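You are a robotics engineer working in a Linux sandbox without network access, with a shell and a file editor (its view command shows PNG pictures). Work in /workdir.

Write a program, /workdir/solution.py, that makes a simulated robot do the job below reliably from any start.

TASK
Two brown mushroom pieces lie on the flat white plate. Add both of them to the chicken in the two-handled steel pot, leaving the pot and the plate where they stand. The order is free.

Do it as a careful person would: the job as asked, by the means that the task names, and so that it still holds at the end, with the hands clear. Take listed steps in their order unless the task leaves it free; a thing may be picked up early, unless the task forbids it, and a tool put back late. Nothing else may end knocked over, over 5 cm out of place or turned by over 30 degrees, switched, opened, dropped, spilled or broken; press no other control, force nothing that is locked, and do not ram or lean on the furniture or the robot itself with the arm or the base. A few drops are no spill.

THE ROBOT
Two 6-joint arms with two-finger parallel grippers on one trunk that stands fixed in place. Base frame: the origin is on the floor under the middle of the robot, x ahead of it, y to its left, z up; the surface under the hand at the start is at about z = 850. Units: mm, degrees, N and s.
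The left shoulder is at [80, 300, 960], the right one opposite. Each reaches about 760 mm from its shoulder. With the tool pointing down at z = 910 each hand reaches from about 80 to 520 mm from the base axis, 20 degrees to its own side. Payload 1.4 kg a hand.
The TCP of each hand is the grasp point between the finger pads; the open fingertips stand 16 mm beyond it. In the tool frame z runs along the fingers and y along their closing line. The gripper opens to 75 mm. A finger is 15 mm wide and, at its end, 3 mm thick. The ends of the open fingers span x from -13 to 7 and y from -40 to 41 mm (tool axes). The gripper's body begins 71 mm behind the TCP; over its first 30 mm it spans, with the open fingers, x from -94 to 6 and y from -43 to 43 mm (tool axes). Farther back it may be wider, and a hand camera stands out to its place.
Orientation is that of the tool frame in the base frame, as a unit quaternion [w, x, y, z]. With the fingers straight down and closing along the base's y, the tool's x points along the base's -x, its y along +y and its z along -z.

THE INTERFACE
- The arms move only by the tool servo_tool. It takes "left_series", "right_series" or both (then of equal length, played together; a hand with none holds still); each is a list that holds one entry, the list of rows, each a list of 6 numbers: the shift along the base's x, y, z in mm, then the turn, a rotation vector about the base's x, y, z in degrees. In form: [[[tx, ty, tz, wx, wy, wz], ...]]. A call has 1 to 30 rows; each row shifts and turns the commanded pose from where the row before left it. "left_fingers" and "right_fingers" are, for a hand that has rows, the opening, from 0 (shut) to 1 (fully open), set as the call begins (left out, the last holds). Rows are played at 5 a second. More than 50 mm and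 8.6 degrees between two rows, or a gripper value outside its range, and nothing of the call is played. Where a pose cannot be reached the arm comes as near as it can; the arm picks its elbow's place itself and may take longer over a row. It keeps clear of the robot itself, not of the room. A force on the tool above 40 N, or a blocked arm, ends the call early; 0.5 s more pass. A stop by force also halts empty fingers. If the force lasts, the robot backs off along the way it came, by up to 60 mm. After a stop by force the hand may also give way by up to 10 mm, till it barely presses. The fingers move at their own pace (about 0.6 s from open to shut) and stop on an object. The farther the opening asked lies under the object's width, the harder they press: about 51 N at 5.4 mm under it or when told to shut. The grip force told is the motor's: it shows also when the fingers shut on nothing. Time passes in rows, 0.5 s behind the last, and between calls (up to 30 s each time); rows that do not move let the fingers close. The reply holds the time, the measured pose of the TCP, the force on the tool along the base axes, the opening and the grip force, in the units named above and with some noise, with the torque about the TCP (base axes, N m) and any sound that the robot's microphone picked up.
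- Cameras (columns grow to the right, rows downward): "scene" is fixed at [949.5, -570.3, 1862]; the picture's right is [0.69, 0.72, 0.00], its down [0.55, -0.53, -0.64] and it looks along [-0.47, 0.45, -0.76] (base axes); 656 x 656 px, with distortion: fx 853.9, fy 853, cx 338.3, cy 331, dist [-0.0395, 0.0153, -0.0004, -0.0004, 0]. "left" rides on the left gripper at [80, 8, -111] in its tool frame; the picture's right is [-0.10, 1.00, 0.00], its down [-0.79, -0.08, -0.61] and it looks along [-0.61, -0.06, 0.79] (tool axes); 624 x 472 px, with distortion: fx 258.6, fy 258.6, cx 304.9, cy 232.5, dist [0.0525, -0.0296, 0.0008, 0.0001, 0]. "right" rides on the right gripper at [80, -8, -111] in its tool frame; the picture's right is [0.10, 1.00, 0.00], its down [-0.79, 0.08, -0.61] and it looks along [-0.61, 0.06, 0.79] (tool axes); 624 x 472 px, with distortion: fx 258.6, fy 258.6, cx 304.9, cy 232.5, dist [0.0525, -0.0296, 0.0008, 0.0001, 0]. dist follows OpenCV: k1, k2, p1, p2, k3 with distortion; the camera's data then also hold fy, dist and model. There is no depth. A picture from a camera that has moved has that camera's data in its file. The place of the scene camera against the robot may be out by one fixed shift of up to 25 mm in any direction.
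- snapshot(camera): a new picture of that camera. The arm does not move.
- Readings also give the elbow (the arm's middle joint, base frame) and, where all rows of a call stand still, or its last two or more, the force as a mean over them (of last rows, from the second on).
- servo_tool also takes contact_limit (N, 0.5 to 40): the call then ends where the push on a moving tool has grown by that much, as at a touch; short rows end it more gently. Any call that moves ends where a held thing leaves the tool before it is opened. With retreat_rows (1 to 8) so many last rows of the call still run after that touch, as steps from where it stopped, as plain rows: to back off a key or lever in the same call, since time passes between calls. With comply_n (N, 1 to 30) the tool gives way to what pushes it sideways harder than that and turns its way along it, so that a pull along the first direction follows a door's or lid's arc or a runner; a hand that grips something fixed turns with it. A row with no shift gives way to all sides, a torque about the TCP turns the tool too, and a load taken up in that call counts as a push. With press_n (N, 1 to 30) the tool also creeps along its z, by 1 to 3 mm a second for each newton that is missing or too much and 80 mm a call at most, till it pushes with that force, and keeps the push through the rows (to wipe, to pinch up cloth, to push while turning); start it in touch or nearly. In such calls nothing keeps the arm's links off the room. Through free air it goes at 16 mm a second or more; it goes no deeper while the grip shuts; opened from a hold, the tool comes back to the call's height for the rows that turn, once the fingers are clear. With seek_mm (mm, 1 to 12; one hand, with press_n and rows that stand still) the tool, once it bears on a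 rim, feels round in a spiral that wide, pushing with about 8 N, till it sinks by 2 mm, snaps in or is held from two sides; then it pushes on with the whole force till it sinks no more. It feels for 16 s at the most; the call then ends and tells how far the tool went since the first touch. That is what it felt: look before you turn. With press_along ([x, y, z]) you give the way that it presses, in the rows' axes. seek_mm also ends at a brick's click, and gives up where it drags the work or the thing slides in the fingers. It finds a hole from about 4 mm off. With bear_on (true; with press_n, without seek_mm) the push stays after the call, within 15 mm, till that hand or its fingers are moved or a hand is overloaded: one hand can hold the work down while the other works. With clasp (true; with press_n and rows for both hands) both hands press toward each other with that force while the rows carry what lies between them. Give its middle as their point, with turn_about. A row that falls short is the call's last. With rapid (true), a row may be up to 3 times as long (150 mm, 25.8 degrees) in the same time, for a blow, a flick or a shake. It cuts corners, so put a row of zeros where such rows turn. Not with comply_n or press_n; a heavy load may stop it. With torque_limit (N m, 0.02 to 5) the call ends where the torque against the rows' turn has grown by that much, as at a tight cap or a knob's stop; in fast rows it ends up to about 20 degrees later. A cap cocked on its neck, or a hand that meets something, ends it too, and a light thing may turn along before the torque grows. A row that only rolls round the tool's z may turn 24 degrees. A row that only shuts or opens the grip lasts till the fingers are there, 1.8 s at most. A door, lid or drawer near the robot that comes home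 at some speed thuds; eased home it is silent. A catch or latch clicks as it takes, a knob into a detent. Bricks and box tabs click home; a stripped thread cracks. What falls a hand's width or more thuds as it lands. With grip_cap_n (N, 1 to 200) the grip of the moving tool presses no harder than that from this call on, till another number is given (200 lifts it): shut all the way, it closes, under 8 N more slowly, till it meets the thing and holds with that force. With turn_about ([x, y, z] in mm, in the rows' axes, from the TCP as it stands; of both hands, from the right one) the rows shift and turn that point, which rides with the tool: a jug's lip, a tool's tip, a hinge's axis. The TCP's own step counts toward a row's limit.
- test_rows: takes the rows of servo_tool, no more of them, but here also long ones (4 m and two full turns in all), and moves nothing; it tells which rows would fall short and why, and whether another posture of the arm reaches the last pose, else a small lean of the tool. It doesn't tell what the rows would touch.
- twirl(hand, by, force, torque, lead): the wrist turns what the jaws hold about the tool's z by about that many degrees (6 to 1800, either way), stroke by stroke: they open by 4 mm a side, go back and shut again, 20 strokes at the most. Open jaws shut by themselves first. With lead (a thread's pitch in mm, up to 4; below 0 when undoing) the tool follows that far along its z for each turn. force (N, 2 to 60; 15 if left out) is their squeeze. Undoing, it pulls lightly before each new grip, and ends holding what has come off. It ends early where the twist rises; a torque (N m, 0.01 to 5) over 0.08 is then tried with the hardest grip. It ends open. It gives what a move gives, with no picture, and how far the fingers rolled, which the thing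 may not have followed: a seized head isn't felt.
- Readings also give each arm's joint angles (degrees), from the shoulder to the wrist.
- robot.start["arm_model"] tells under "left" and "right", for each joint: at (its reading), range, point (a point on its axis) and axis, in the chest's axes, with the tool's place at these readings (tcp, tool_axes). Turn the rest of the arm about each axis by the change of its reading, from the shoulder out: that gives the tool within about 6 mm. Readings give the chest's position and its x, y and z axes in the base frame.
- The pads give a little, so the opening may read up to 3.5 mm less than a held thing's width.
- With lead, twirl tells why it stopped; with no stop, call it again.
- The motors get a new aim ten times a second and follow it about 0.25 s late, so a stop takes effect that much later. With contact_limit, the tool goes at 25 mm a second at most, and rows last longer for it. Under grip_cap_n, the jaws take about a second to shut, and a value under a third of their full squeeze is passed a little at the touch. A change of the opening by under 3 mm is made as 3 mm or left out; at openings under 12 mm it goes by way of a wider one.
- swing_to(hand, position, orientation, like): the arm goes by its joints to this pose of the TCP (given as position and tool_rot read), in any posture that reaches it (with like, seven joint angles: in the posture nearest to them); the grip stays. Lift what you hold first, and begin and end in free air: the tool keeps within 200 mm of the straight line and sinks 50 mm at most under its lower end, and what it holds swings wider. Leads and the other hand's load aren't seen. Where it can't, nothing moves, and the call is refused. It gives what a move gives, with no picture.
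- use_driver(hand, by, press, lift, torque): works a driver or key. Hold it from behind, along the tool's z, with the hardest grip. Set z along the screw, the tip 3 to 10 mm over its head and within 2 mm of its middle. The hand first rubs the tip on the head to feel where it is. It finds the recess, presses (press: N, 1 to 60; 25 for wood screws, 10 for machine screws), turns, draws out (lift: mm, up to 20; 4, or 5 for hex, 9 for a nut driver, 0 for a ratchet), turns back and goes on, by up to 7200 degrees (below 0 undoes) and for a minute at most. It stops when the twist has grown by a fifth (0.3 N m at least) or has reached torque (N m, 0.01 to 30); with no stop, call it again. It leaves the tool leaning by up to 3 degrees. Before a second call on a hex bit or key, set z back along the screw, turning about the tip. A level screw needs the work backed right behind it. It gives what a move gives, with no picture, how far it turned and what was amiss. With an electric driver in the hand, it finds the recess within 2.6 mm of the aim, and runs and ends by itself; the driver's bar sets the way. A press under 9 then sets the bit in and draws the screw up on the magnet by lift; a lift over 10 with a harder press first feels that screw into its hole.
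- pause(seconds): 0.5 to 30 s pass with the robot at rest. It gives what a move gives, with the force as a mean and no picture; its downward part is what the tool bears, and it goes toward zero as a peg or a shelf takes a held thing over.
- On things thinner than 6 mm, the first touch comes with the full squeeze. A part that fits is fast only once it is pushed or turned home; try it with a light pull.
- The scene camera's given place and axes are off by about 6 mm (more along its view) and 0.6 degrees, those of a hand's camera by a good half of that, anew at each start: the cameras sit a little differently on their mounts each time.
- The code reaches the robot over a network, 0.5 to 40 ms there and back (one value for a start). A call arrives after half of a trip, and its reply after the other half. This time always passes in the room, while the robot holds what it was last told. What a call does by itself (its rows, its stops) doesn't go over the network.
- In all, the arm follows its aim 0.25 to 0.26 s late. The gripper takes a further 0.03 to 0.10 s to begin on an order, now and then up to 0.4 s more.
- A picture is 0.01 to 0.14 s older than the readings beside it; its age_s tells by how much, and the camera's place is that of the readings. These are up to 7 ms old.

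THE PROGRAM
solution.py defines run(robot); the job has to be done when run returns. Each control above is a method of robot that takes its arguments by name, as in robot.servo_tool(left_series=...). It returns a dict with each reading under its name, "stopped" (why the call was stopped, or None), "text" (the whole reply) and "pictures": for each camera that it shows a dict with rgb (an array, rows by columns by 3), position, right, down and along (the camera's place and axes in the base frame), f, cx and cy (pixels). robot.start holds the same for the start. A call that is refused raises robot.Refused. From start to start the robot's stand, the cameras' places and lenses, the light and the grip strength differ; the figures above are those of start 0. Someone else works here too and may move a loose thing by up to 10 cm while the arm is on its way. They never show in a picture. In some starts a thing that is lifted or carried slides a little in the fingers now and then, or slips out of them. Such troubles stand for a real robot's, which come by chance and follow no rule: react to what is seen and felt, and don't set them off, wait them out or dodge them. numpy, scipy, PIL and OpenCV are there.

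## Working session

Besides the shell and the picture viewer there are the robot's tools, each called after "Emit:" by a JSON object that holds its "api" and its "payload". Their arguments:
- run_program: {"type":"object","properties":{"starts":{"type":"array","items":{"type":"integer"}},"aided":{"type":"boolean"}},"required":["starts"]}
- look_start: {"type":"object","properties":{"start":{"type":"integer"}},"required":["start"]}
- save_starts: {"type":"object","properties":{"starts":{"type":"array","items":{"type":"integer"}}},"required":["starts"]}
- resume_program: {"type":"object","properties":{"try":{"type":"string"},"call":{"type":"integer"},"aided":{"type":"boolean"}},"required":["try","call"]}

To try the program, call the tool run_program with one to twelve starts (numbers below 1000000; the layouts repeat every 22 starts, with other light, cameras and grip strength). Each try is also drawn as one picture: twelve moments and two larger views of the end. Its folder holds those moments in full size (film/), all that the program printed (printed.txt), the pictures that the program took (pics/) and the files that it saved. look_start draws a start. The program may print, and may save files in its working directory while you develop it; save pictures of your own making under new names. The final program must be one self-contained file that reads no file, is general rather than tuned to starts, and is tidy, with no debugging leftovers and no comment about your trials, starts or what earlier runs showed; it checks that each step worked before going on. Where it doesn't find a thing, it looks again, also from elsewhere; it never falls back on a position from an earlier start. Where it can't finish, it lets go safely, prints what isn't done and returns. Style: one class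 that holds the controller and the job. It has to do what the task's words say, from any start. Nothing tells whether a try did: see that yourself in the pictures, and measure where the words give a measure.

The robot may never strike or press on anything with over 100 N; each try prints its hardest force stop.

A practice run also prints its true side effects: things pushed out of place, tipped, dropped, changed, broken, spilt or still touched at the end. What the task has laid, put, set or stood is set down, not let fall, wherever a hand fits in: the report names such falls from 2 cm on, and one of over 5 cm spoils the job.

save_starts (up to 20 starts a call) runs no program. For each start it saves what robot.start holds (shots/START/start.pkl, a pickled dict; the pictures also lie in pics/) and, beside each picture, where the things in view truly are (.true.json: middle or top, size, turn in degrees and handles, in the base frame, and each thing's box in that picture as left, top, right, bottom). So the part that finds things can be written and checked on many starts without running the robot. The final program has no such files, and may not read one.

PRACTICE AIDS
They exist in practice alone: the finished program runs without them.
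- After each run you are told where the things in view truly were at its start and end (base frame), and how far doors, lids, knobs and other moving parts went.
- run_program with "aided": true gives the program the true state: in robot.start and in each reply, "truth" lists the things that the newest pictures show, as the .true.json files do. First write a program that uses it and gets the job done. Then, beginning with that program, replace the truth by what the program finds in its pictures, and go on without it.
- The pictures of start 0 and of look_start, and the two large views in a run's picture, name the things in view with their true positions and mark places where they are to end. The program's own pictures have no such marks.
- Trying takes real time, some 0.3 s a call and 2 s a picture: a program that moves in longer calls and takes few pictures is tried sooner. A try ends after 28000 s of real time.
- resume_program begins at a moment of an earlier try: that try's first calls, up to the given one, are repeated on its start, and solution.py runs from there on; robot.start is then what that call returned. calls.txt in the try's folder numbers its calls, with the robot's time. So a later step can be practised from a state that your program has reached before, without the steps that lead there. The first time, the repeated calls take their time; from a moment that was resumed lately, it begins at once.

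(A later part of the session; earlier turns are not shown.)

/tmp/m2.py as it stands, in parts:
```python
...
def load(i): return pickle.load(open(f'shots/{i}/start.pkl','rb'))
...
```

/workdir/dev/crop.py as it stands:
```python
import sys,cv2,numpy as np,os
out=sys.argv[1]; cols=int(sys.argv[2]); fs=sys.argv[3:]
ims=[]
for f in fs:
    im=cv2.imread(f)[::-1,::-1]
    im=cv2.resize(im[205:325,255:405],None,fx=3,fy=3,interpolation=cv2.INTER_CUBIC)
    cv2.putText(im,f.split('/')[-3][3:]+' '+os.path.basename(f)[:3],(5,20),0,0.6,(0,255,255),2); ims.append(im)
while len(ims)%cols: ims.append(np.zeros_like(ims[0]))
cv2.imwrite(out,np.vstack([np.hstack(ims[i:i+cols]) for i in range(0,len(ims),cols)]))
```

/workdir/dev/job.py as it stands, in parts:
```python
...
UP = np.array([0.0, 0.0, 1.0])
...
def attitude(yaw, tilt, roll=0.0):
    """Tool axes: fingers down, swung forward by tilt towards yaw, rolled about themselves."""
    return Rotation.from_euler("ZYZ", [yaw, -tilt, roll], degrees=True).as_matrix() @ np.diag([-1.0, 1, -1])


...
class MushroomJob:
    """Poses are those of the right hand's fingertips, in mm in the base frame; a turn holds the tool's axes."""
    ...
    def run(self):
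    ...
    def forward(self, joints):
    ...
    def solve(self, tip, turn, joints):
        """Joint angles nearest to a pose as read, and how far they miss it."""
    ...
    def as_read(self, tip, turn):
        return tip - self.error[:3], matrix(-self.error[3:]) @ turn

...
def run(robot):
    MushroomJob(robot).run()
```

```bash
cd /workdir && for n in 1 2 3 4 5 6; do echo == $n; awk '/^(GRASP|SPOT|LOWERED|STOP|GROWTH)/{print; next} /fingers 0.0/ && $6>3 {print; getline; print}' runs/006_start$n/log.txt | cut -c1-175; done
```

```text
== 1
GRASP [465.2  37.8 863.8] [74.8 30.   0. ] breadth 26.9
LOWERED open [-3.  -1.5  0.3] [-2.  -2.8  1.5]
  t49.5 fingers 0.0 -> 22.7 4.0 tip [465.6  35.9 857.7]
  t51.5 move [465.6  35.9 907.7] [74.5 30.   0.4] miss [ 0.6  0.1 -9.3] [-0.1  0.3  0.1] F [-3.3 -3.  -2.4] w 22.1 2.2
SPOT [ 581.8 -139.9  905.5] [-31.8  40.2 -39.6] [45.2 30.   0. ] overhang 3.8 w 22.1
LOWERED held [-0.3 -1.3  1.1] [4.5 0.3 1.5]
  t68.2 fingers 0.0 -> 0.0 26.4 tip [ 580.8 -140.9 1003.3]
  t69.1 fingers 0.0 -> 0.0 26.3 tip [ 580.8 -140.9 1003.4]
GROWTH 18.0
GRASP [472.5  95.7 863.6] [78.8 30.  -0. ] breadth 14.5
LOWERED open [-0.5  0.  -1.2] [-3.9 -4.1  0.5]
  t111.3 fingers 0.0 -> 6.7 21.4 tip [473.5  95.9 858.2]
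  t113.3 move [473.5  95.9 908.2] [78.4 30.  -0. ] miss [ -0.4  -2.1 -10.8] [ 0.8 -1.3 -0.2] F [4.9 3.  0.3] w 6.7 21.7
SPOT [ 602.6 -209.6  909.6] [ -8.5 -28.4 -39.4] [ 9.4 30.  -0. ] overhang 1.9 w 6.7
LOWERED held [ 1.9 -1.6 -1.1] [ 1.6 -0.6  1.8]
  t132.2 fingers 0.0 -> 0.0 42.5 tip [ 553.2 -219.5  876.2]
  t133.1 fingers 0.0 -> 0.0 42.5 tip [ 552.9 -219.1  876.4]
GROWTH 10.5
== 2
GRASP [463.5  79.5 864.9] [71.2 30.   0. ] breadth 27.5
LOWERED open [ 0.7 -0.1  0.5] [-5.2 -4.8  0.1]
SPOT [582.3 -98.4 901.9] [-29.9  34.3 -41.1] [42.2 30.   0. ] overhang 2.7 w 24.7
LOWERED held [ 1.5  1.4 -2.8] [6.6 2.2 1.9]
  t68.4 fingers 0.0 -> 0.0 19.6 tip [ 537.  -119.1  885.3]
  t69.3 fingers 0.0 -> 0.0 19.1 tip [ 537.  -119.1  885.3]
GROWTH 13.5
GRASP [471.8 137.8 866.5] [81.7 42.   0. ] breadth 15.0
LOWERED open [1.7 1.4 1.2] [-2.8 -2.8  1.3]
  t118.0 fingers 0.0 -> 12.7 7.1 tip [476.1 142.7 855.4]
  t120.0 move [476.1 142.7 905.4] [81.7 42.2 -0.3] miss [ -1.2  -2.1 -10.9] [-0.1 -0.1 -0.3] F [4.1 3.2 0.3] w 12.7 7.5
SPOT [ 596.9 -170.5  914.9] [ -8.4 -34.6 -36. ] [13.6 30.   0. ] overhang 1.3 w 12.7
LOWERED held [ 0.7  0.1 -4.1] [6.8 2.5 1.5]
GROWTH 9.8
== 3
GRASP [416.8  87.7 862.3] [68.4 30.   0. ] breadth 27.5
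LOWERED open [ 0.3 -1.7  0.4] [-3.9 -4.2 -0.4]
  t48.8 fingers 0.0 -> 23.8 4.4 tip [418.3  88.7 858.7]
  t50.7 move [418.3  88.7 908.7] [68.  30.2 -0.1] miss [-1.2 -1.  -9.6] [-0.8  0.7  0.1] F [4.2 2.2 0.1] w 23.8 4.6
SPOT [ 512.9 -118.2  908.1] [-46.5  11.7 -39.4] [ 7.8 30.   0. ] overhang 4.3 w 23.8
LOWERED held [-0.5 -0.9  0.8] [4.6 2.7 1.3]
  t68.8 fingers 0.0 -> 0.0 13.5 tip [ 513.3 -120.2 1006.3]
  t69.8 fingers 0.0 -> 0.0 14.6 tip [ 513.2 -120.2 1006.3]
GROWTH 13.5
GRASP [421.1 148.1 861.3] [86.1 30.   0. ] breadth 16.0
LOWERED open [ 0.8  0.3 -0.6] [-7.4 -8.  -0.7]
  t114.2 fingers 0.0 -> 6.5 6.3 tip [420.5 146.4 857.9]
  t116.1 move [420.5 146.4 907.9] [86.  29.9  0.3] miss [ -2.1  -3.  -12.8] [ 1.1 -1.4 -0.7] F [3.  2.1 0.8] w 6.5 5.9
SPOT [ 545.6 -147.7  907.3] [-14.4 -16.7 -40.5] [17.4 30.  -0. ] overhang 2.7 w 6.5
LOWERED held [-0.3 -1.2 -0.6] [6.  2.3 1.3]
GROWTH 6.0
== 4
GRASP [464.8  36.2 860.5] [67.7 30.  -0. ] breadth 27.1
LOWERED open [0.2 1.8 1.9] [-4.8 -4.   1.4]
  t50.2 fingers 0.0 -> 24.3 5.1 tip [467.2  38.6 857.3]
  t52.1 move [467.2  38.6 907.3] [67.6 30.4 -0.2] miss [ -1.7  -1.3 -12.1] [-0.7  0.9  0.1] F [-2.1 -1.5 -2.4] w 24.3 5.6
SPOT [ 577.4 -145.1  905.3] [-29.8  38.2 -38.5] [44.8 30.   0. ] overhang 4.9 w 24.3
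LOWERED held [ 0.6 -0.4 -1. ] [3.9 0.8 2.4]
  t69.0 fingers 0.0 -> 0.0 3.6 tip [ 578.4 -143.7 1002.7]
  t69.9 fingers 0.0 -> 0.0 4.0 tip [ 578.4 -143.7 1002.7]
GROWTH 12.0
GRASP [470.3  95.4 861.8] [78.9 30.   0. ] breadth 14.6
LOWERED open [-0.2  2.   0.3] [-3.9 -3.   0.5]
SPOT [ 587.9 -196.5  907.4] [-18.5 -12.5 -40. ] [11.1 30.   0. ] overhang 3.0 w 14.6
LOWERED held [ 0.1 -0.5 -2.5] [2.4 1.3 1. ]
  t131.8 fingers 0.0 -> 0.0 41.2 tip [ 552.6 -199.8  909.3]
  t132.7 fingers 0.0 -> 0.0 41.7 tip [ 552.6 -199.8  909.3]
GROWTH 11.2
== 5
GRASP [465.4  82.7 863. ] [57.3 30.  -0. ] breadth 29.5
LOWERED open [ 0.8 -0.1  0.6] [-0.4 -1.1 -0.1]
STOP RuntimeError('the piece has slipped out of the fingers') | time: 54.7
GRASP [464.   91.7 863. ] [44.1 30.  -0. ] breadth 26.2
LOWERED open [ 0.9 -0.   0.4] [-5.7 -5.3  0. ]
  t74.9 fingers 0.0 -> 18.0 3.1 tip [470.1  95.1 865. ]
STOP RuntimeError('the piece has slipped out of the fingers') | time: 78.9
GRASP [466.7  97.6 863. ] [44.3 30.   0. ] breadth 24.2
LOWERED open [2.7 1.1 0.6] [-5.5 -4.9 -1.1]
  t99.0 fingers 0.0 -> 21.8 6.6 tip [468.3  97.9 857.1]
  t100.9 move [468.3  97.9 907.1] [44.5 29.9 -0. ] miss [ 0.1 -0.3  0.6] [ 0.2 -0.1  0.1] F [-3.6 -4.  -1.2] w 21.8 6.7
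SPOT [574.7 -93.1 905.6] [-31.8  38.3 -40.5] [43. 30. -0.] overhang 3.1 w 21.8
LOWERED held [ 0.2  1.2 -1.6] [-1.   0.4  0.8]
  t118.3 fingers 0.0 -> 0.0 13.5 tip [ 527.2 -114.4  883.4]
  t119.2 fingers 0.0 -> 0.0 14.6 tip [ 527.2 -114.4  883.4]
GROWTH 16.5
GRASP [463.8 140.5 866.5] [82.5 34.   0. ] breadth 15.0
LOWERED open [-1.1 -0.9 -0.2] [ 0.5 -1.5  0.9]
  t163.8 fingers 0.0 -> 13.0 5.1 tip [462.8 138.3 861.2]
  t165.8 move [462.8 138.3 911.2] [82.5 34.6 -0.4] miss [-2.  -2.5 -7.8] [ 2.  -1.6 -0.6] F [-0.5 -1.9 -1.3] w 13.0 4.9
SPOT [ 590.9 -162.2  913.6] [ -8.4 -28.6 -38.1] [14.5 30.   0. ] overhang 2.8 w 13.0
LOWERED held [ 0.7 -0.1 -0.6] [-0.8  0.3  0.1]
  t184.4 fingers 0.0 -> 0.0 27.0 tip [ 546.1 -176.1  891.9]
  t185.4 fingers 0.0 -> 0.0 26.6 tip [ 546.1 -176.1  891.8]
GROWTH 6.0
== 6
GRASP [406.4  86.  879.4] [69.1 30.  -0. ] breadth 26.8
LOWERED open [-2.5 -1.5  1. ] [-5.4 -5.9  1. ]
  t48.0 fingers 0.0 -> 24.6 3.9 tip [419.6  94.9 855.3]
  t49.9 move [419.6  94.9 905.3] [69.2 30.1 -0.1] miss [-1.2 -1.2 -6.4] [-0.5  0.5  0.1] F [-4.2 -4.2 -1.3] w 24.6 3.5
SPOT [527.  -85.4 909.5] [-31.7  38.2 -37.6] [45.8 30.   0. ] overhang 4.0 w 24.6
LOWERED held [ 0.5 -0.   0.3] [5.2 2.1 1.6]
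GROWTH 14.2
GRASP [423.6 147.9 863.8] [85.9 34.   0. ] breadth 15.3
LOWERED open [1.2 1.5 0.4] [-5.8 -7.  -1. ]
  t112.1 fingers 0.0 -> 6.6 6.6 tip [425.7 149.  859.3]
  t114.1 move [425.7 149.  909.3] [85.6 34.5 -0.3] miss [ -2.1  -3.  -17.2] [ 0.1 -0.4 -0.1] F [-0.5 -1.1 -1.6] w 6.6 6.5
SPOT [ 551.9 -162.   911.1] [ -8.4 -30.7 -37.5] [15.7 30.  -0. ] overhang 3.5 w 6.6
LOWERED held [ 1.9 -0.7 -2.8] [2.9 1.5 1.9]
GROWTH 13.5
```

```bash
cd /workdir && awk '/^GRASP/{c++} c>=2' runs/006_start1/log.txt | head -32 | cut -c1-175; echo; grep -n "" runs/006_start1/calls.txt | sed -n '72,76p;86,92p' | cut -c1-200; P=runs/006_start1/pics; ls $P/*.png | xargs -n1 basename | tr '\n' ' '; python3 - <<'EOF'
import pickle,numpy as np
s=pickle.load(open('shots/1/start.pkl','rb')); print(s['arm_model']['right']['range'], s['arm_model']['right']['at'])
EOF
```

```text
GRASP [472.5  95.7 863.6] [78.8 30.  -0. ] breadth 14.5
  t97.9 fingers 38.5 -> 38.4 0.1 tip [ 413.2   41.6 1019.4]
  t100.5 move [458.4  24.6 980.9] [78.8 30.  -0. ] miss [-2.1  0.7  3. ] [ 0.  -0.7 -0.2] F [-0.1  0.3  0.7] w 38.4 0.0
  look 21 err [-1.1  1.8 -1.4] [ 0.3 -0.5 -2.7] [array([473.9,  96.2])]
  locate [473.1  96.4 863.5] [13.9 34.4]
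  t102.5 move [465.3  57.2 924.4] [78.8 30.  -0. ] miss [ 2.5 -2.   2.3] [ 0.4 -0.1  0.6] F [-1.3 -0.7  1.3] w 38.4 0.1
  look 22 err [-0.3  1.1 -0.8] [ 0.3 -0.5 -3.1] [array([473. ,  97.9])]
  locate [472.7  96.6 863.6] [13.8 34.5]
  t104.2 move [469.3  79.5 885.6] [78.8 30.  -0. ] miss [-0.5 -0.6 -2.5] [-0.1  0.5 -0.1] F [-1.6 -2.3  1. ] w 38.4 0.0
  look 23 err [-0.4  1.3 -0.8] [ 0.3 -0.5 -3.2] [array([472.8,  96.6])]
  locate [473.   96.6 863.3] [13.8 34.9]
  t106.2 move [472.5  94.1 859.3] [78.8 30.  -0. ] miss [-0.5  0.  -1.2] [-0.3  0.3 -0.1] F [-3.9 -4.1  0.5] w 38.4 0.0
LOWERED open [-0.5  0.  -1.2] [-3.9 -4.1  0.5]
  t111.3 fingers 0.0 -> 6.7 21.4 tip [473.5  95.9 858.2]
  t113.3 move [473.5  95.9 908.2] [78.4 30.  -0. ] miss [ -0.4  -2.1 -10.8] [ 0.8 -1.3 -0.2] F [4.9 3.  0.3] w 6.7 21.7
POT [ 611.  -181.2  949. ] 95.6 unseen 0.38
SPOT [ 602.6 -209.6  909.6] [ -8.5 -28.4 -39.4] [ 9.4 30.  -0. ] overhang 1.9 w 6.7
  t117.1 move [ 473.    93.9 1002. ] [78.9 31.  -1.1] miss [-1.7  0.2 -3.3] [ 6.5 -6.8 -1.9] F [ 0.8 -0.2 -1.5] w 6.7 21.3
  t121.2 move [ 602.6 -209.6  987. ] [ 9.4 30.  -0. ] miss [-18.   -0.1  15. ] [-0.2 -0.9  0.3] F [-4.6 -0.4 -2.3] w 6.7 21.1
  look 24 err [ 1.4  4.5 -0.1] [ 0.9 -0.8 -2.9] []
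  t123.6 move [ 601.4 -211.1  938.9] [ 9.4 30.  -0. ] miss [-0.5  1.   4.7] [ 0.2 -0.5 -0.1] F [-1.6  0.3 -1.4] w 6.7 21.2
  look 25 err [0.5 2.6 1. ] [ 1.2 -0.9 -3.1] []
  t125.7 move [ 602.3 -210.1  909.7] [ 9.4 30.  -0. ] miss [ 2.1 -1.4  6.4] [ 0.3 -0.5 -0.2] F [-2.8 -0.2 -0.4] w 6.7 21.1
  t127.0 move [ 604.4 -211.4  909.7] [ 9.1 30.5  0.2] miss [-0.2 -0.2 -1.1] [-0.   0.1 -0. ] F [ 1.6 -0.6  1.8] w 6.7 21.0
LOWERED held [ 1.9 -1.6 -1.1] [ 1.6 -0.6  1.8]
  t128.2 fingers 18.7 -> 18.9 0.0 tip [ 603.6 -211.7  907.1]
  t130.7 move [ 603.6 -211.7 1002.2] [ 9.  30.3  0.1] miss [-43.4  -6.7 -91.6] [-1.5 14.6  0.3] F [-5.3 -1.1  9.3] w 18.6 0.0
  t132.2 fingers 0.0 -> 0.0 42.5 tip [ 553.2 -219.5  876.2]
  t133.1 fingers 0.0 -> 0.0 42.5 tip [ 552.9 -219.1  876.4]
  look 26 err [ 0.2  2.1 -0. ] [ 0.5 -0.6 -2.6] []
  t136.0 move [ 552.5 -219.7 1002.3] [ 9.8 10.6  0.6] miss [ -6.6  -1.3 -13.8] [  0.9 -10.9  -0. ] F [ 0.4  0.1 -1.2] w 0.0 42.4
  t137.7 move [ 464.5 -197.1 1012.3] [14.3 27.   0. ] miss [-2.2 -3.7 -3. ] [-0.2  1.1 -0. ] F [-2.5 -1.1 -3.5] w 0.0 42.6

72:72 111.3 s servo_tool
73:73 113.3 s servo_tool
74:74 117.1 s servo_tool
75:75 121.2 s servo_tool
76:76 121.2 s snapshot
86:86 133.1 s snapshot
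87:87 133.4 s snapshot
88:88 136.0 s servo_tool
89:89 137.7 s servo_tool
90:90 137.7 s snapshot
91:91 140.3 s servo_tool
92:92 140.3 s snapshot
000_left.png 000_right.png 000_scene.png 006_scene.png 008_right.png 010_right.png 013_right.png 015_right.png 018_right.png 020_right.png 023_right.png 026_right.png 030_right.png 032_right.png 035_right.png 037_right.png 045_right.png 047_right.png 050_right.png 056_right.png 058_right.png 061_right.png 063_right.png 066_right.png 068_right.png 071_right.png 075_right.png 079_right.png 081_right.png 083_right.png 086_right.png 095_right.png 097_right.png 100_right.png 106_right.png 107_scene.png 110_right.png 112_right.png 115_right.png 117_right.png 119_right.png 122_right.png 124_right.png 128_right.png 130_right.png 131_scene.png [[-148.0, 173.0], [-88.0, 118.0], [0.0, 0.0], [2.0, 175.0], [-88.0, 88.0], [2.0, 178.0], [-118.0, 118.0]] [-0.28, 26.74, 0.0, 93.27, 59.94, 89.71, -0.33]
```

```bash
cd /workdir && python3 - <<'EOF'
import glob,re,subprocess
fs=[]
for n in (1,3,6,2):
    P=sorted(glob.glob(f'runs/006_start{n}/pics/*_right.png'))[1:]
    fs+=[P[k] for k in (25,26,27,28)]
subprocess.run(['python3','dev/crop.py','/tmp/m.png','4']+fs)
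EOF
cat > /tmp/t6.py <<'EOF'
import sys,time,pickle; sys.path.insert(0,'/workdir/dev')
from job import *
np.set_printoptions(precision=1,suppress=True,linewidth=200)
s=pickle.load(open('shots/1/start.pkl','rb')); J=MushroomJob(SimpleNamespace(start=s))
J.error=np.r_[0.5,2.6,1,np.radians([1.2,-0.9,-3.1])]
tip,turn=J.as_read(np.array([603.6,-211.7,907.1]),attitude(9,30.3))
q,m=J.solve(tip,turn,J.zero); print(np.degrees(q),m)
for dz in range(0,110,8):
    q,m=J.solve(tip+dz*UP,turn,q); print(dz,np.degrees(q),round(m,1),J.forward(q)[0]-tip)
EOF
python3 /tmp/t6.py
```

```text
[ 9.1 48.4 51.3 51.1 89.4 -3.2] 0.09421182503580697
0 [ 9.1 48.4 51.3 51.1 89.4 -3.2] 0.1 [-0.1 -0.  -0. ]
8 [ 9.1 48.7 48.9 53.2 89.4 -3.2] 0.0 [-0. -0.  8.]
16 [ 9.1 49.1 46.3 55.4 89.4 -3.2] 0.0 [-0. -0. 16.]
24 [ 9.1 49.6 43.5 57.7 89.4 -3.2] 0.0 [-0. -0. 24.]
32 [ 9.1 50.4 40.3 60.2 89.4 -3.2] 0.0 [-0. -0. 32.]
40 [ 9.1 51.4 36.5 62.9 89.4 -3.2] 0.0 [-0. -0. 40.]
48 [ 9.1 52.9 31.8 66.1 89.4 -3.2] 0.0 [-0. -0. 48.]
56 [ 9.1 55.2 25.4 70.1 89.4 -3.2] 0.1 [-0. -0. 56.]
64 [ 9.1 56.9 20.  73.4 89.4 -3.2] 30.2 [-0.9 -0.1 64.8]
72 [ 9.1 56.2 20.  73.3 89.4 -3.2] 1.4 [-0.3 -0.  71.8]
80 [ 9.1 55.4 20.  73.2 89.4 -3.2] 2.4 [-0.5 -0.1 79.7]
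88 [ 9.1 54.5 20.  73.2 89.4 -3.2] 3.3 [-0.6 -0.1 87.6]
96 [ 9.1 53.7 20.  73.1 89.4 -3.2] 4.3 [-0.8 -0.1 95.5]
104 [ 9.1 52.9 20.  73.  89.4 -3.2] 5.4 [ -1.   -0.2 103.3]
```

View /tmp/m.png

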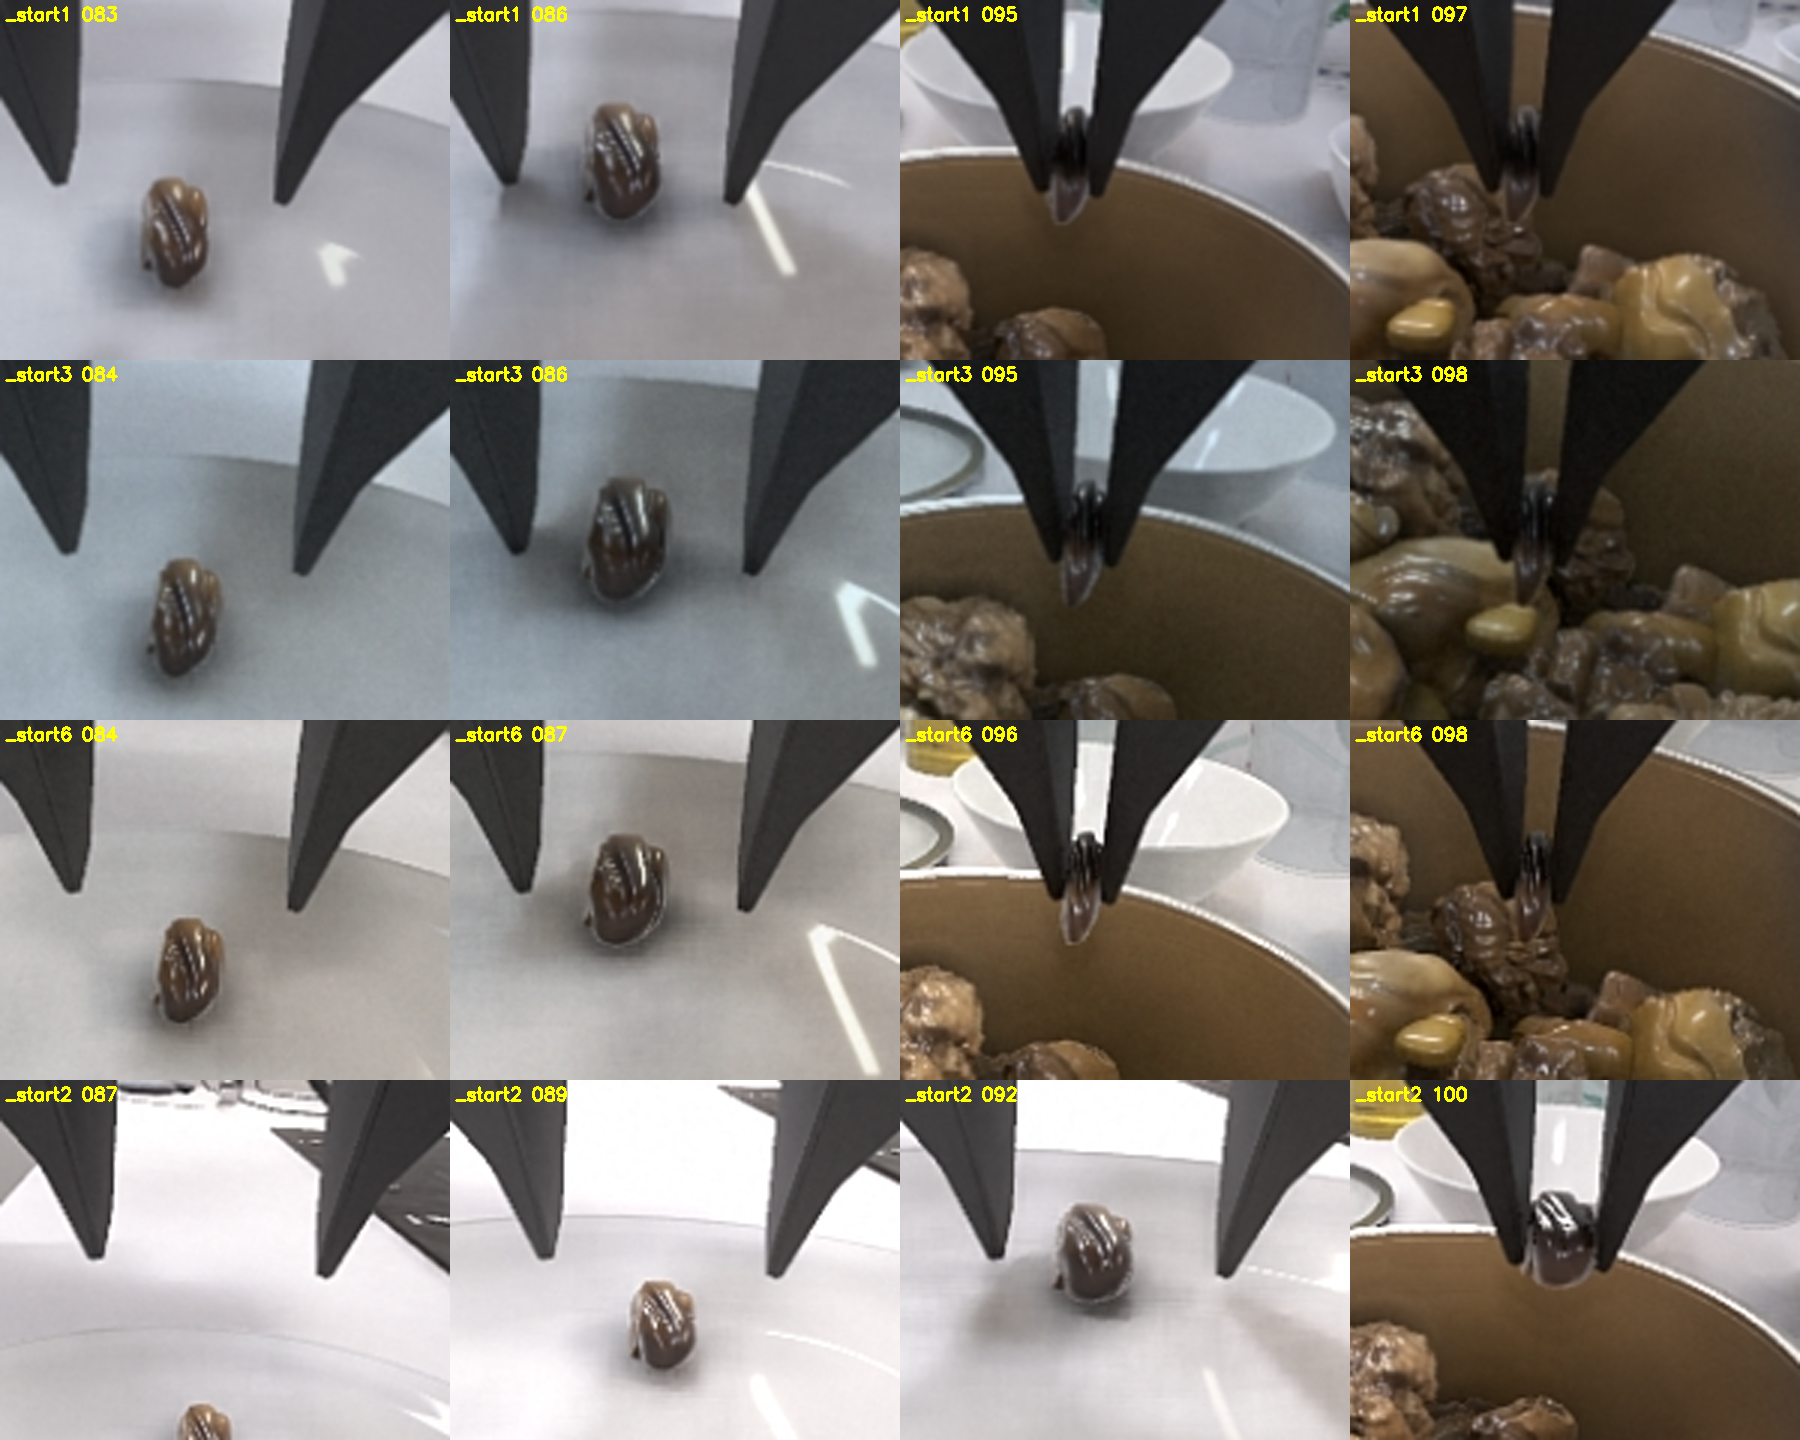

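```bash
cd /workdir && grep -E "look|locate|GRASP|POT|STOP|LOWERED|fingers 0.0" runs/006_start5/log.txt | head -48 | cut -c1-160; echo; grep -E "look|locate|GRASP|POT" runs/006_start6/log.txt | head -18 | cut -c1-160;  grep -A14 STOP runs/006_start5/log.txt | head -24 | cut -c1-260
```

```text
  t10.4 fingers 0.0 -> 0.5 0.1 tip [ 389.3 -300.9  996.7]
  look 0 err [0. 0. 0.] [0. 0. 0.] [array([492.9, 105.4]), array([503.6, 171.9])]
  look 1 err [ 0.2 -0.1 -0.2] [-0.5 -0.6  0.6] [array([ 538.5, -113.7]), array([482.5,  99. ]), array([491.5, 162.8])]
  look 2 err [ 0.2 -0.2 -0.2] [-0.6 -0.8  0.7] [array([ 524. , -124.9]), array([482.6,  98.9]), array([491.1, 163.7])]
  look 3 err [ 0.1  0.3 -0.3] [-1.  -1.2  0.1] []
  look 4 err [-0.  -1.7  0.1] [-1.9 -2.9  2. ] [array([484.3,  87.8]), array([491.3, 148.5])]
  look 5 err [-2.3 -2.5 -1. ] [-2.  -2.6  2.3] []
  look 6 err [ 0.1 -2.4 -0.1] [-2.  -2.5  2.6] [array([478.5,  87.1]), array([484.4, 147.2])]
  look 7 err [ 1.3 -0.3  0.5] [-1.4 -3.8  2.7] [array([465.4,  82.7]), array([471.2, 142.5])]
  locate [465.4  82.7 863. ] [29.4 36.8]
  locate [471.2 142.5 863. ] [17.3 35.3]
GRASP [465.4  82.7 863. ] [57.3 30.  -0. ] breadth 29.5
  look 8 err [1.9 0.8 0.8] [-0.2 -3.5  5.1] [array([464. ,  82.8]), array([467.7, 143.2])]
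  locate [465.4  87.8 859.7] [28.2 38.1]
  look 9 err [1.5 0.9 1.1] [-0.  -3.1  5.5] [array([461.3,  85.4]), array([464.8, 146.4])]
  locate [462.7  88.4 860.6] [28.5 38.7]
  look 10 err [1.2 1.5 0.6] [-0.3 -3.1  5.4] [array([461.9,  84.9]), array([465.5, 144. ])]
  locate [462.8  86.8 861.2] [28.8 38.6]
LOWERED open [ 0.8 -0.1  0.6] [-0.4 -1.1 -0.1]
  t49.8 fingers 0.0 -> 22.8 2.7 tip [463.   85.4 858.9]
STOP RuntimeError('the piece has slipped out of the fingers') | time: 54.7
  look 11 err [1.7 0.7 0.9] [-0.4 -2.6  5.8] [array([464. ,  91.7]), array([464.9, 145.6])]
  locate [464.   91.7 863. ] [26.2 38.2]
  locate [464.9 145.6 863. ] [17.2 35.6]
GRASP [464.   91.7 863. ] [44.1 30.  -0. ] breadth 26.2
  look 12 err [-0.4  0.9  0.1] [-0.6 -2.7  6.3] [array([464.3,  90.4]), array([465.2, 143.9])]
  locate [464.2  90.6 862.9] [26.6 38.9]
  look 13 err [0.1 1.2 0.4] [-0.6 -3.2  6.1] [array([465. ,  90.5]), array([466.2, 144.3])]
  locate [465.7  91.6 862.2] [26.8 40. ]
  look 14 err [0.3 1.1 0.6] [-0.5 -3.1  6.1] [array([464.6,  90. ])]
  locate [466.1  91.9 861.6] [27.  40.7]
LOWERED open [ 0.9 -0.   0.4] [-5.7 -5.3  0. ]
  t74.9 fingers 0.0 -> 18.0 3.1 tip [470.1  95.1 865. ]
STOP RuntimeError('the piece has slipped out of the fingers') | time: 78.9
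  look 15 err [1.8 0.3 0.7] [-0.6 -3.1  6. ] [array([466.7,  97.6]), array([465.9, 144.4])]
  locate [466.7  97.6 863. ] [24.1 38.5]
  locate [465.9 144.4 863. ] [17.7 35. ]
GRASP [466.7  97.6 863. ] [44.3 30.   0. ] breadth 24.2
  look 16 err [-0.3  1.   0.2] [-0.7 -3.2  6.2] [array([466.5,  97.5]), array([466.1, 144. ])]
  locate [466.5  97.4 863. ] [24.2 39. ]
  look 17 err [-0.1  1.3  0.5] [-0.6 -3.4  6.1] [array([466.5,  96.9]), array([466.2, 143.1])]
  locate [467.   97.6 862.6] [24.4 39.8]
  look 18 err [-0.3  1.1  0.6] [-0.7 -3.3  6.2] [array([465.1,  95.7])]
  locate [467.6  98.5 861. ] [24.5 40.8]
LOWERED open [2.7 1.1 0.6] [-5.5 -4.9 -1.1]
  t99.0 fingers 0.0 -> 21.8 6.6 tip [468.3  97.9 857.1]
POT [ 606.6 -131.4  946. ] 96.6 unseen 0.4
SPOT [574.7 -93.1 905.6] [-31.8  38.3 -40.5] [43. 30. -0.] overhang 3.1 w 21.8

  look 0 err [0. 0. 0.] [0. 0. 0.] [array([392.9,  59.1]), array([390.6, 110.9])]
  look 1 err [0.  0.4 0.3] [ 1.7  0.1 -0.8] [array([401.,  71.]), array([401. , 127.1])]
  look 2 err [-0.1  0.3  0.5] [ 1.9  0.7 -0.3] [array([ 478.3, -121.6]), array([402.1,  72.2]), array([402.2, 129.5])]
  look 3 err [-0.1 -0.   0.6] [1.9 1.  0. ] [array([402.2,  72.1])]
  look 4 err [ 0.6  2.1 -0.4] [ 3.7 -0.  -1.5] [array([408.5,  88.9]), array([409.9, 150.5])]
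  look 5 err [ 2.1  1.8 -1. ] [ 3.4 -0.9 -1.3] []
  look 6 err [0.2 1.  0.8] [ 3.4 -1.1 -2.2] [array([411.5,  88.5]), array([412.9, 149.2])]
  look 7 err [-0.6  0.3 -0.9] [ 5.8 -0.1 -0.8] [array([418.4,  92.8]), array([420. , 154.8])]
  locate [406.4  86.  879.4] [26.7 34.4]
  locate [420.  154.8 863. ] [17.2 37. ]
GRASP [406.4  86.  879.4] [69.1 30.  -0. ] breadth 26.8
  look 8 err [-1.7 -0.1 -0.7] [ 6.2 -0.1 -0.6] [array([418.4,  95.7]), array([419.9, 160.4])]
  locate [417.9  94.2 864.1] [28.7 37.8]
  look 9 err [-1.   0.5 -0.6] [ 6.   0.3 -0.8] [array([417.5,  91.4]), array([418.7, 156.7])]
  locate [418.   94.6 861.1] [28.4 39.6]
  look 10 err [-1.1  1.5 -0.8] [ 5.5 -0.2 -1. ] [array([418. ,  85.3]), array([419.8, 149.7])]
  locate [420.8  94.6 858.3] [29.3 41. ]
POT [ 558.7 -123.6  947.1] 96.4 unseen 0.43
STOP RuntimeError('the piece has slipped out of the fingers') | time: 54.7
left_position: [319.1, 421.4, 1003.1]
left_tool_rot: [-0.001, -0.001, 1.0, -0.001]
left_force: [0.2, -0.7, 0.0]
left_mean force: [-0.09, -0.16, -0.1]
left_ft_torque: [0.04, -0.02, -0.01]
left_gripper_width: 75.0
left_finger_force: 0.1
left_joint angles: [-21.9, 12.2, 0.0, 85.7, 82.1, 89.9, -21.8]
left_elbow: [130.9, 327.9, 1218.0]
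right_position: [461.4, 82.0, 906.5]
right_tool_rot: [0.213, -0.419, 0.874, 0.127]
right_force: [0.6, 0.0, 0.4]
right_mean force: [0.58, 0.57, 0.13]
right_ft_torque: [0.02, 0.01, -0.02]
--
STOP RuntimeError('the piece has slipped out of the fingers') | time: 78.9
left_position: [319.1, 421.4, 1003.1]
left_tool_rot: [-0.001, -0.001, 1.0, -0.001]
left_force: [0.5, -0.5, 0.1]
left_mean force: [-0.37, -0.19, -0.16]
left_ft_torque: [0.02, -0.01, -0.02]
left_gripper_width: 75.0
left_finger_force: 0.1
```

```bash
cd /workdir && grep -vE "^(left|right|chest|time|sound)" runs/006_start5/log.txt | awk '/^GRASP/{c++} c>=1' | grep -vE "look|locate" | head -32 | cut -c1-170; echo; awk '/^GRASP/{c++} c>=2' runs/006_start2/log.txt | grep -vE "look|locate" | head -12 | cut -c1-170; python3 - <<'EOF'
import glob,re,subprocess
P=sorted(glob.glob(f'runs/006_start5/pics/*_right.png'))[1:]
subprocess.run(['python3','dev/crop.py','/tmp/m.png','4']+[P[k] for k in (10,11,15,16,20,21,22,23)])
EOF
```

```text
GRASP [465.4  82.7 863. ] [57.3 30.  -0. ] breadth 29.5
  t37.0 fingers 53.5 -> 53.0 0.1 tip [ 418.2   79.2 1009.1]
  t38.7 move [426.3  21.6 980.2] [57.3 30.  -0. ] miss [-0.7  2.2  0.1] [-0.2  0.  -0. ] F [4.2 3.9 1.9] w 53.0 0.2
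  t40.8 move [443.8  54.1 920.7] [57.3 30.  -0. ] miss [-0.  -3.1  9.8] [ 1.1 -0.3  0.6] F [-2.4 -2.8 -0.1] w 53.0 0.2
  t42.6 move [453.3  73.6 882.6] [57.3 30.  -0. ] miss [ 1.3  0.2 -0.9] [-0.2 -0.2 -0.2] F [-8.2 -8.9 -2.1] w 53.0 0.0
  t44.5 move [461.5  84.7 857.2] [57.3 30.  -0. ] miss [-0.5 -1.1  2. ] [-0.2 -0.1 -0.1] F [-3.3 -3.  -0.1] w 53.0 0.0
  t45.9 move [460.9  83.6 857.2] [57.4 29.9 -0.2] miss [1.3 1.  0.6] [ 0.2 -0.1 -0.1] F [-0.4 -1.1 -0.1] w 53.0 0.0
LOWERED open [ 0.8 -0.1  0.6] [-0.4 -1.1 -0.1]
  t49.8 fingers 0.0 -> 22.8 2.7 tip [463.   85.4 858.9]
STOP RuntimeError('the piece has slipped out of the fingers') | time: 54.7
  t57.1 move [ 463.    85.1 1000. ] [57.4 30.2 -0.1] miss [-0.3 -0.7 -1.7] [ 4.3 -3.8 -0.1] F [-0.1 -0.8 -1.1] w 0.0 39.4
  t58.4 fingers 75.0 -> 74.8 0.1 tip [461.7  84.  994.5]
  t60.1 move [ 412.    55.7 1010. ] [45.3 27.   0. ] miss [ 0.8 -0.5  5.5] [ 0.5 -0.5  0.1] F [-1.9 -1.4 -1.5] w 74.8 0.1
GRASP [464.   91.7 863. ] [44.1 30.  -0. ] breadth 26.2
  t62.8 fingers 50.2 -> 49.8 0.1 tip [ 412.9   53.9 1019.2]
  t64.3 move [411.9  41.2 980.2] [44.1 30.  -0. ] miss [-2.3  3.4 -9.3] [-0.6  0.9  0.4] F [4.4 5.6 3.2] w 49.8 0.1
  t66.1 move [435.5  62.7 923.9] [44.1 30.  -0. ] miss [-1.9 -1.4 11.4] [ 0.7 -0.7 -0.1] F [-4.8 -2.8 -0.6] w 49.8 0.0
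  t68.0 move [453.2  79.5 884.2] [44.1 30.  -0. ] miss [ 0.2 -1.3 -2.2] [-0.1 -0.1 -0.2] F [-5.5 -4.4 -1.4] w 49.8 0.1
  t70.0 move [464.4  90.1 857.6] [44.1 30.  -0. ] miss [ 0.9 -0.   0.4] [-0.1  0.1 -0.2] F [-5.7 -5.3  0. ] w 49.8 0.2
LOWERED open [ 0.9 -0.   0.4] [-5.7 -5.3  0. ]
  t74.9 fingers 0.0 -> 18.0 3.1 tip [470.1  95.1 865. ]
STOP RuntimeError('the piece has slipped out of the fingers') | time: 78.9
  t81.9 move [ 467.2   92.3 1000. ] [44.  30.1 -0. ] miss [ -50.7  -48.2 -127.4] [-14.8  12.6  -1. ] F [ 1.5  2.4 -0.2] w 0.0 21.4
  t83.4 fingers 75.0 -> 75.0 0.0 tip [415.8  44.1 875.9]
  t85.5 move [ 412.    55.7 1010. ] [45.3 27.   0. ] miss [ 2.5 -0.7 -0.2] [ 0.2  0.1 -0.4] F [-1.6 -1.9 -1.1] w 75.0 0.0
GRASP [466.7  97.6 863. ] [44.3 30.   0. ] breadth 24.2
  t88.2 fingers 48.2 -> 48.0 0.0 tip [ 415.1   54.5 1002.2]
  t89.5 move [414.9  46.9 980.2] [44.3 30.   0. ] miss [-1.5  2.5  1.4] [0.2 0.1 0.2] F [3.7 4.3 2.8] w 48.0 0.0
  t91.6 move [437.9  69.4 924. ] [44.3 30.   0. ] miss [-1.8  0.3 14.9] [ 1.  -1.   0.1] F [-2.1 -1.3  2.3] w 48.0 0.0
  t93.4 move [454.5  85.3 884.6] [44.3 30.   0. ] miss [-0.2 -2.6 -4.8] [-0.1  0.1 -0.4] F [-4.6 -3.2 -0.3] w 48.0 0.0
  t95.4 move [465.9  96.7 857. ] [44.3 30.   0. ] miss [2.7 1.1 0.6] [ 0.  -0.1 -0.1] F [-5.5 -4.9 -1.1] w 48.0 0.2
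LOWERED open [2.7 1.1 0.6] [-5.5 -4.9 -1.1]

GRASP [471.8 137.8 866.5] [81.7 42.   0. ] breadth 15.0
  t103.2 fingers 39.0 -> 39.0 0.1 tip [ 412.1   80.1 1019.5]
  t105.9 move [458.   42.6 988.9] [81.7 42.   0. ] miss [-1.1  1.1  0.2] [-0.2 -0.4  0.1] F [-10.7  -6.8  -5.3] w 39.0 0.1
  t107.2 move [458.   42.6 966.5] [81.7 42.   0. ] miss [ 0.3 -0.1 -8.4] [-0.6  0.7 -0. ] F [5.9 3.4 1.5] w 39.0 0.0
  t109.3 move [465.4  86.5 917.2] [81.7 42.   0. ] miss [-0.4 -2.3 10.4] [ 1.  -0.4  0.6] F [-3.7 -3.1 -0.3] w 39.0 0.1
  t111.3 move [469.2 116.4 882.5] [81.7 42.   0. ] miss [ 0.6  0.2 -1.1] [ 0.   0.1 -0.1] F [4.4 1.9 1.6] w 39.0 0.0
  t113.3 move [473.8 140.1 857. ] [81.7 42.   0. ] miss [1.8 1.2 2. ] [ 0.3 -0.4 -0.2] F [-3.9 -4.4 -0.5] w 39.0 0.1
  t114.6 move [475.7 141.3 857. ] [81.9 42.4 -0.3] miss [-0.1  0.2  1.2] [0.  0.1 0.1] F [-2.8 -2.8  1.3] w 39.0 0.1
LOWERED open [1.7 1.4 1.2] [-2.8 -2.8  1.3]
  t118.0 fingers 0.0 -> 12.7 7.1 tip [476.1 142.7 855.4]
  t120.0 move [476.1 142.7 905.4] [81.7 42.2 -0.3] miss [ -1.2  -2.1 -10.9] [-0.1 -0.1 -0.3] F [4.1 3.2 0.3] w 12.7 7.5
POT [ 605.3 -135.9  950.9] 93.9 unseen 0.41
```

View /tmp/m.png

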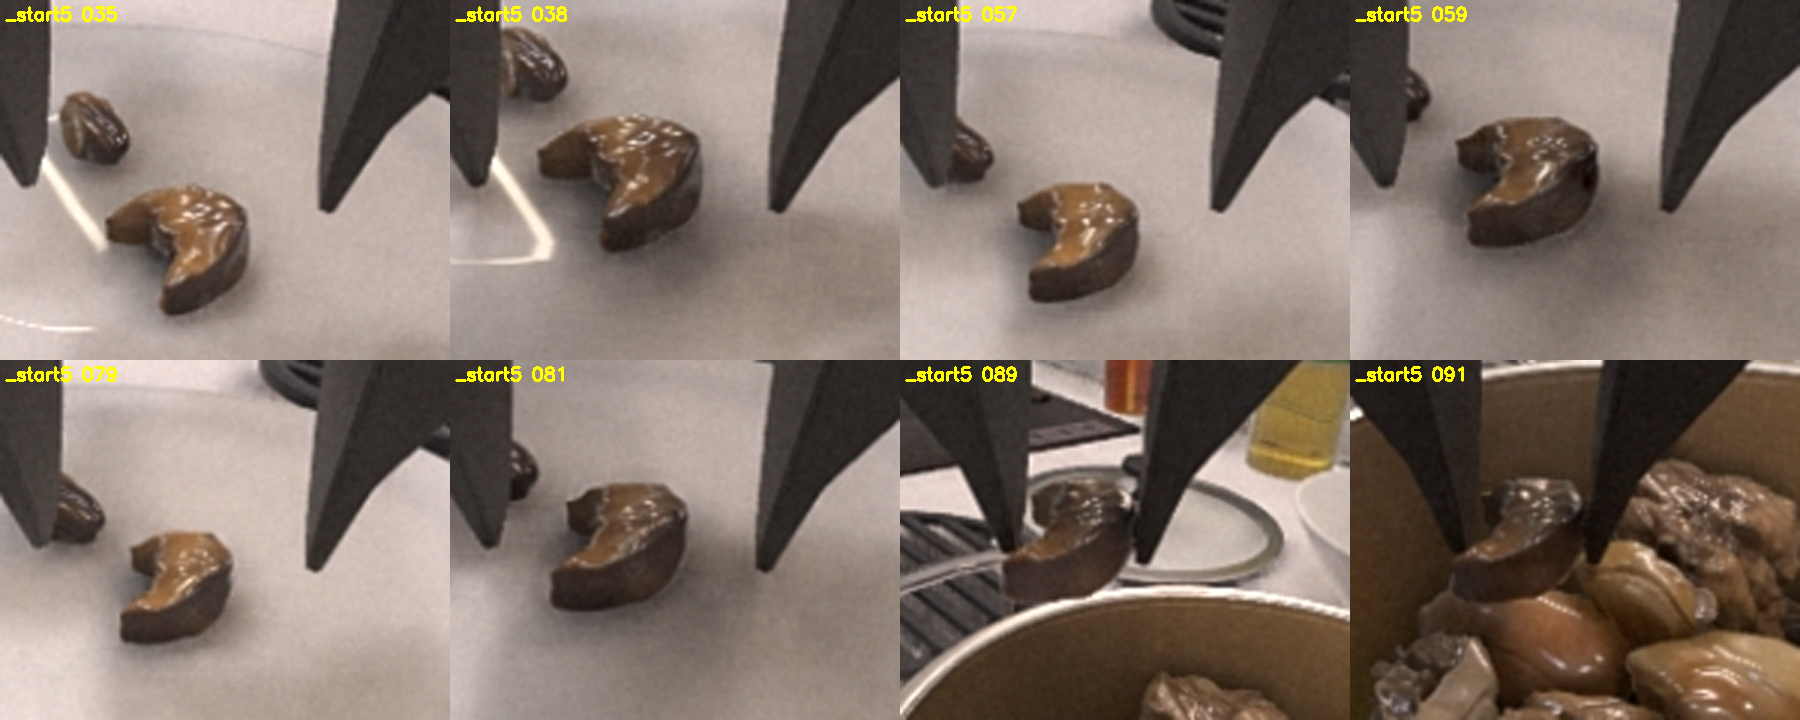

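```bash
cd /workdir && for n in 1 3 6 2; do grep -B1 -E "LOWERED open" runs/006_start$n/log.txt | grep move | cut -c1-10 | while read t r; do t=${t#t}; echo -n "start $n t $t: "; awk -v t=$t '$2>t-0.15 && $2<t+0.15{printf "%s(%s) ",$1,$4}' runs/006_start$n/calls.txt; echo; done; done
cat > solution.py <<'EOF'
import numpy as np
def run(robot):
    Z=[[[0]*6]]; W=[[[0,0,0.01,0,0,0],[0,0,-0.01,0,0,0]]]
    def show(tag,r): print(tag,r['time'],'w',r['right_gripper_width'],'f',r['right_finger_force'],np.round(r['right_position'],1),r['stopped'])
    show('start',robot.start)
    for cap in (1,1.5,2,2.5):
        r=robot.servo_tool(right_series=W,right_fingers=22/75,grip_cap_n=cap); show('pre',r)
        r=robot.servo_tool(right_series=W,right_fingers=0,grip_cap_n=cap); show(f'cap{cap}',r)
        if cap==1: print(r['text'][-500:])
        for i in range(4): show('   ',robot.pause(seconds=0.5))
    r=robot.servo_tool(right_series=Z,right_fingers=0.5); show('open',r)
    r=robot.servo_tool(right_series=[[[0,0,20,0,0,0]]*4])
EOF
```

```text
start 1 t 45.4: 29(servo_tool) 30(snapshot) 
start 1 t 106.2: 68(servo_tool) 69(snapshot) 
start 3 t 45.2: 29(servo_tool) 30(snapshot) 
start 3 t 109.0: 68(servo_tool) 69(snapshot) 
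start 6 t 44.5: 29(servo_tool) 30(snapshot) 
start 6 t 106.7: 69(servo_tool) 70(snapshot) 
start 2 t 45.1: 29(servo_tool) 30(snapshot) 
start 2 t 114.6: 74(servo_tool) 75(snapshot) 
```

Emit:
{"api": "resume_program", "payload": {"try": "006_start1", "call": 68}}

```text
start 1: the program ran to its end; ended at 137 s after 26 calls; force stops 0; side effects: mushroom broken; picture: runs/007_start1/film.png
truly, at the start (base frame, mm): mushroom piece middle [471.0, 99.0, 863.0], turned -90.0 degrees; mushroom piece middle [468.0, 40.0, 862.0], turned -90.0 degrees; chicken piece middle [538.0, -217.0, 908.0], turned -98.0 degrees; chicken piece middle [573.0, -243.0, 904.0], turned -151.0 degrees; chicken piece middle [561.0, -191.0, 897.0], turned -84.0 degrees; chicken piece middle [597.0, -211.0, 890.0], turned -140.0 degrees; chicken piece middle [575.0, -154.0, 896.0], turned -60.0 degrees; ginger slice middle [611.0, -188.0, 903.0], turned -1.0 degrees; steel pot middle [610.0, -180.0, 901.0], turned -90.0 degrees; chicken piece middle [634.0, -241.0, 866.0], turned 20.0 degrees; chicken piece middle [639.0, -250.0, 892.0], turned -156.0 degrees; side plate middle [470.0, 70.0, 860.0], turned -90.0 degrees; chicken piece middle [640.0, -205.0, 880.0], turned -133.0 degrees; chicken piece middle [625.0, -170.0, 897.0], turned -18.0 degrees; chicken piece middle [615.0, -133.0, 910.0], turned -97.0 degrees; chicken piece middle [669.0, -227.0, 879.0], turned -75.0 degrees
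truly, at the end (base frame, mm): mushroom piece middle [473.0, 106.0, 863.0], turned -96.0 degrees; mushroom piece middle [584.0, -138.0, 913.0], turned -125.0 degrees; side plate middle [470.0, 70.0, 860.0], turned -90.0 degrees; trivet middle [675.0, 100.0, 859.0], turned -90.0 degrees; chicken piece middle [575.0, -154.0, 896.0], turned -60.0 degrees; chicken piece middle [615.0, -133.0, 910.0], turned -97.0 degrees; chicken piece middle [650.0, -132.0, 910.0], turned -112.0 degrees; chicken piece middle [561.0, -191.0, 897.0], turned -84.0 degrees; chicken piece middle [625.0, -170.0, 897.0], turned -18.0 degrees; steel pot middle [610.0, -180.0, 901.0], turned -90.0 degrees; ginger slice middle [611.0, -188.0, 903.0], turned -1.0 degrees; chicken piece middle [538.0, -217.0, 907.0], turned -95.0 degrees; chicken piece middle [597.0, -211.0, 890.0], turned -140.0 degrees; chicken piece middle [667.0, -182.0, 895.0], turned -37.0 degrees; chicken piece middle [640.0, -205.0, 880.0], turned -132.0 degrees; chicken piece middle [573.0, -243.0, 904.0], turned -151.0 degrees
start 106.2 w 38.4 f 0.0 [472.3  91.  875.2] None
pre 108.0 w 22.4 f 0.0 [473.3  93.  874.9] None
cap1 109.3 w 13.8 f 1.7 [473.7  93.4 876.2] None

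right_position: [473.7, 93.4, 876.2]
right_tool_rot: [0.192, -0.633, 0.73, 0.17]
right_force: [-4.4, -4.8, -0.9]
right_mean force: [-6.15, -5.4, -0.15]
right_ft_torque: [0.01, -0.01, 0.05]
right_gripper_width: 13.8
right_finger_force: 1.7
right_joint angles: [40.5, 65.3, 0.0, 29.3, 62.5, 70.6, -37.4]
right_elbow: [257.0, -131.0, 1069.9]
right joints allow a turn about the tool's z of: [10.0, -80.0]
chest position: [0.1, 0.1, 960.0]
chest axes: [[1.0, 0.0, 0.0], [0.0, 1.0, 0.0], [0.0, 0.0, 1.0]]
    110.3 w 13.8 f 2.1 [473.7  93.4 876.2] None
    111.3 w 13.8 f 1.6 [473.7  93.4 876.2] None
    112.3 w 13.8 f 2.1 [473.7  93.5 876.2] None
    113.3 w 13.8 f 2.3 [473.7  93.5 876.2] None
pre 114.4 w 21.8 f 0.1 [473.5  93.3 875.7] None
cap1.5 115.7 w 12.2 f 19.6 [472.8  93.3 875.3] None
    116.7 w 7.4 f 29.3 [473.4  93.2 875.6] None
    117.7 w 6.1 f 22.1 [473.1  93.3 875.3] None
    118.7 w 6.4 f 5.9 [473.1  93.6 875.6] None
    119.7 w 6.4 f 5.6 [473.4  93.3 875.3] None
pre 120.8 w 21.4 f 0.0 [473.1  93.5 874.8] None
cap2 123.2 w 6.4 f 5.6 [472.9  94.3 875.2] None
    124.2 w 6.4 f 5.7 [473.1  93.8 874.8] None
    125.2 w 6.4 f 5.8 [473.1  93.9 874.8] None
    126.2 w 6.4 f 5.8 [473.1  93.9 874.8] None
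    127.2 w 6.4 f 5.5 [473.1  93.9 874.8] None
pre 128.3 w 21.4 f 0.0 [473.7  94.  874.5] None
cap2.5 130.8 w 6.4 f 6.7 [473.5  94.1 874.5] None
    131.8 w 6.4 f 6.6 [473.5  94.1 874.5] None
    132.8 w 6.4 f 7.0 [473.5  94.1 874.5] None
    133.8 w 6.4 f 6.9 [473.5  94.1 874.5] None
    134.8 w 6.4 f 6.8 [473.5  94.1 874.5] None
open 135.7 w 37.4 f 0.2 [474.2  94.4 874.6] None
```

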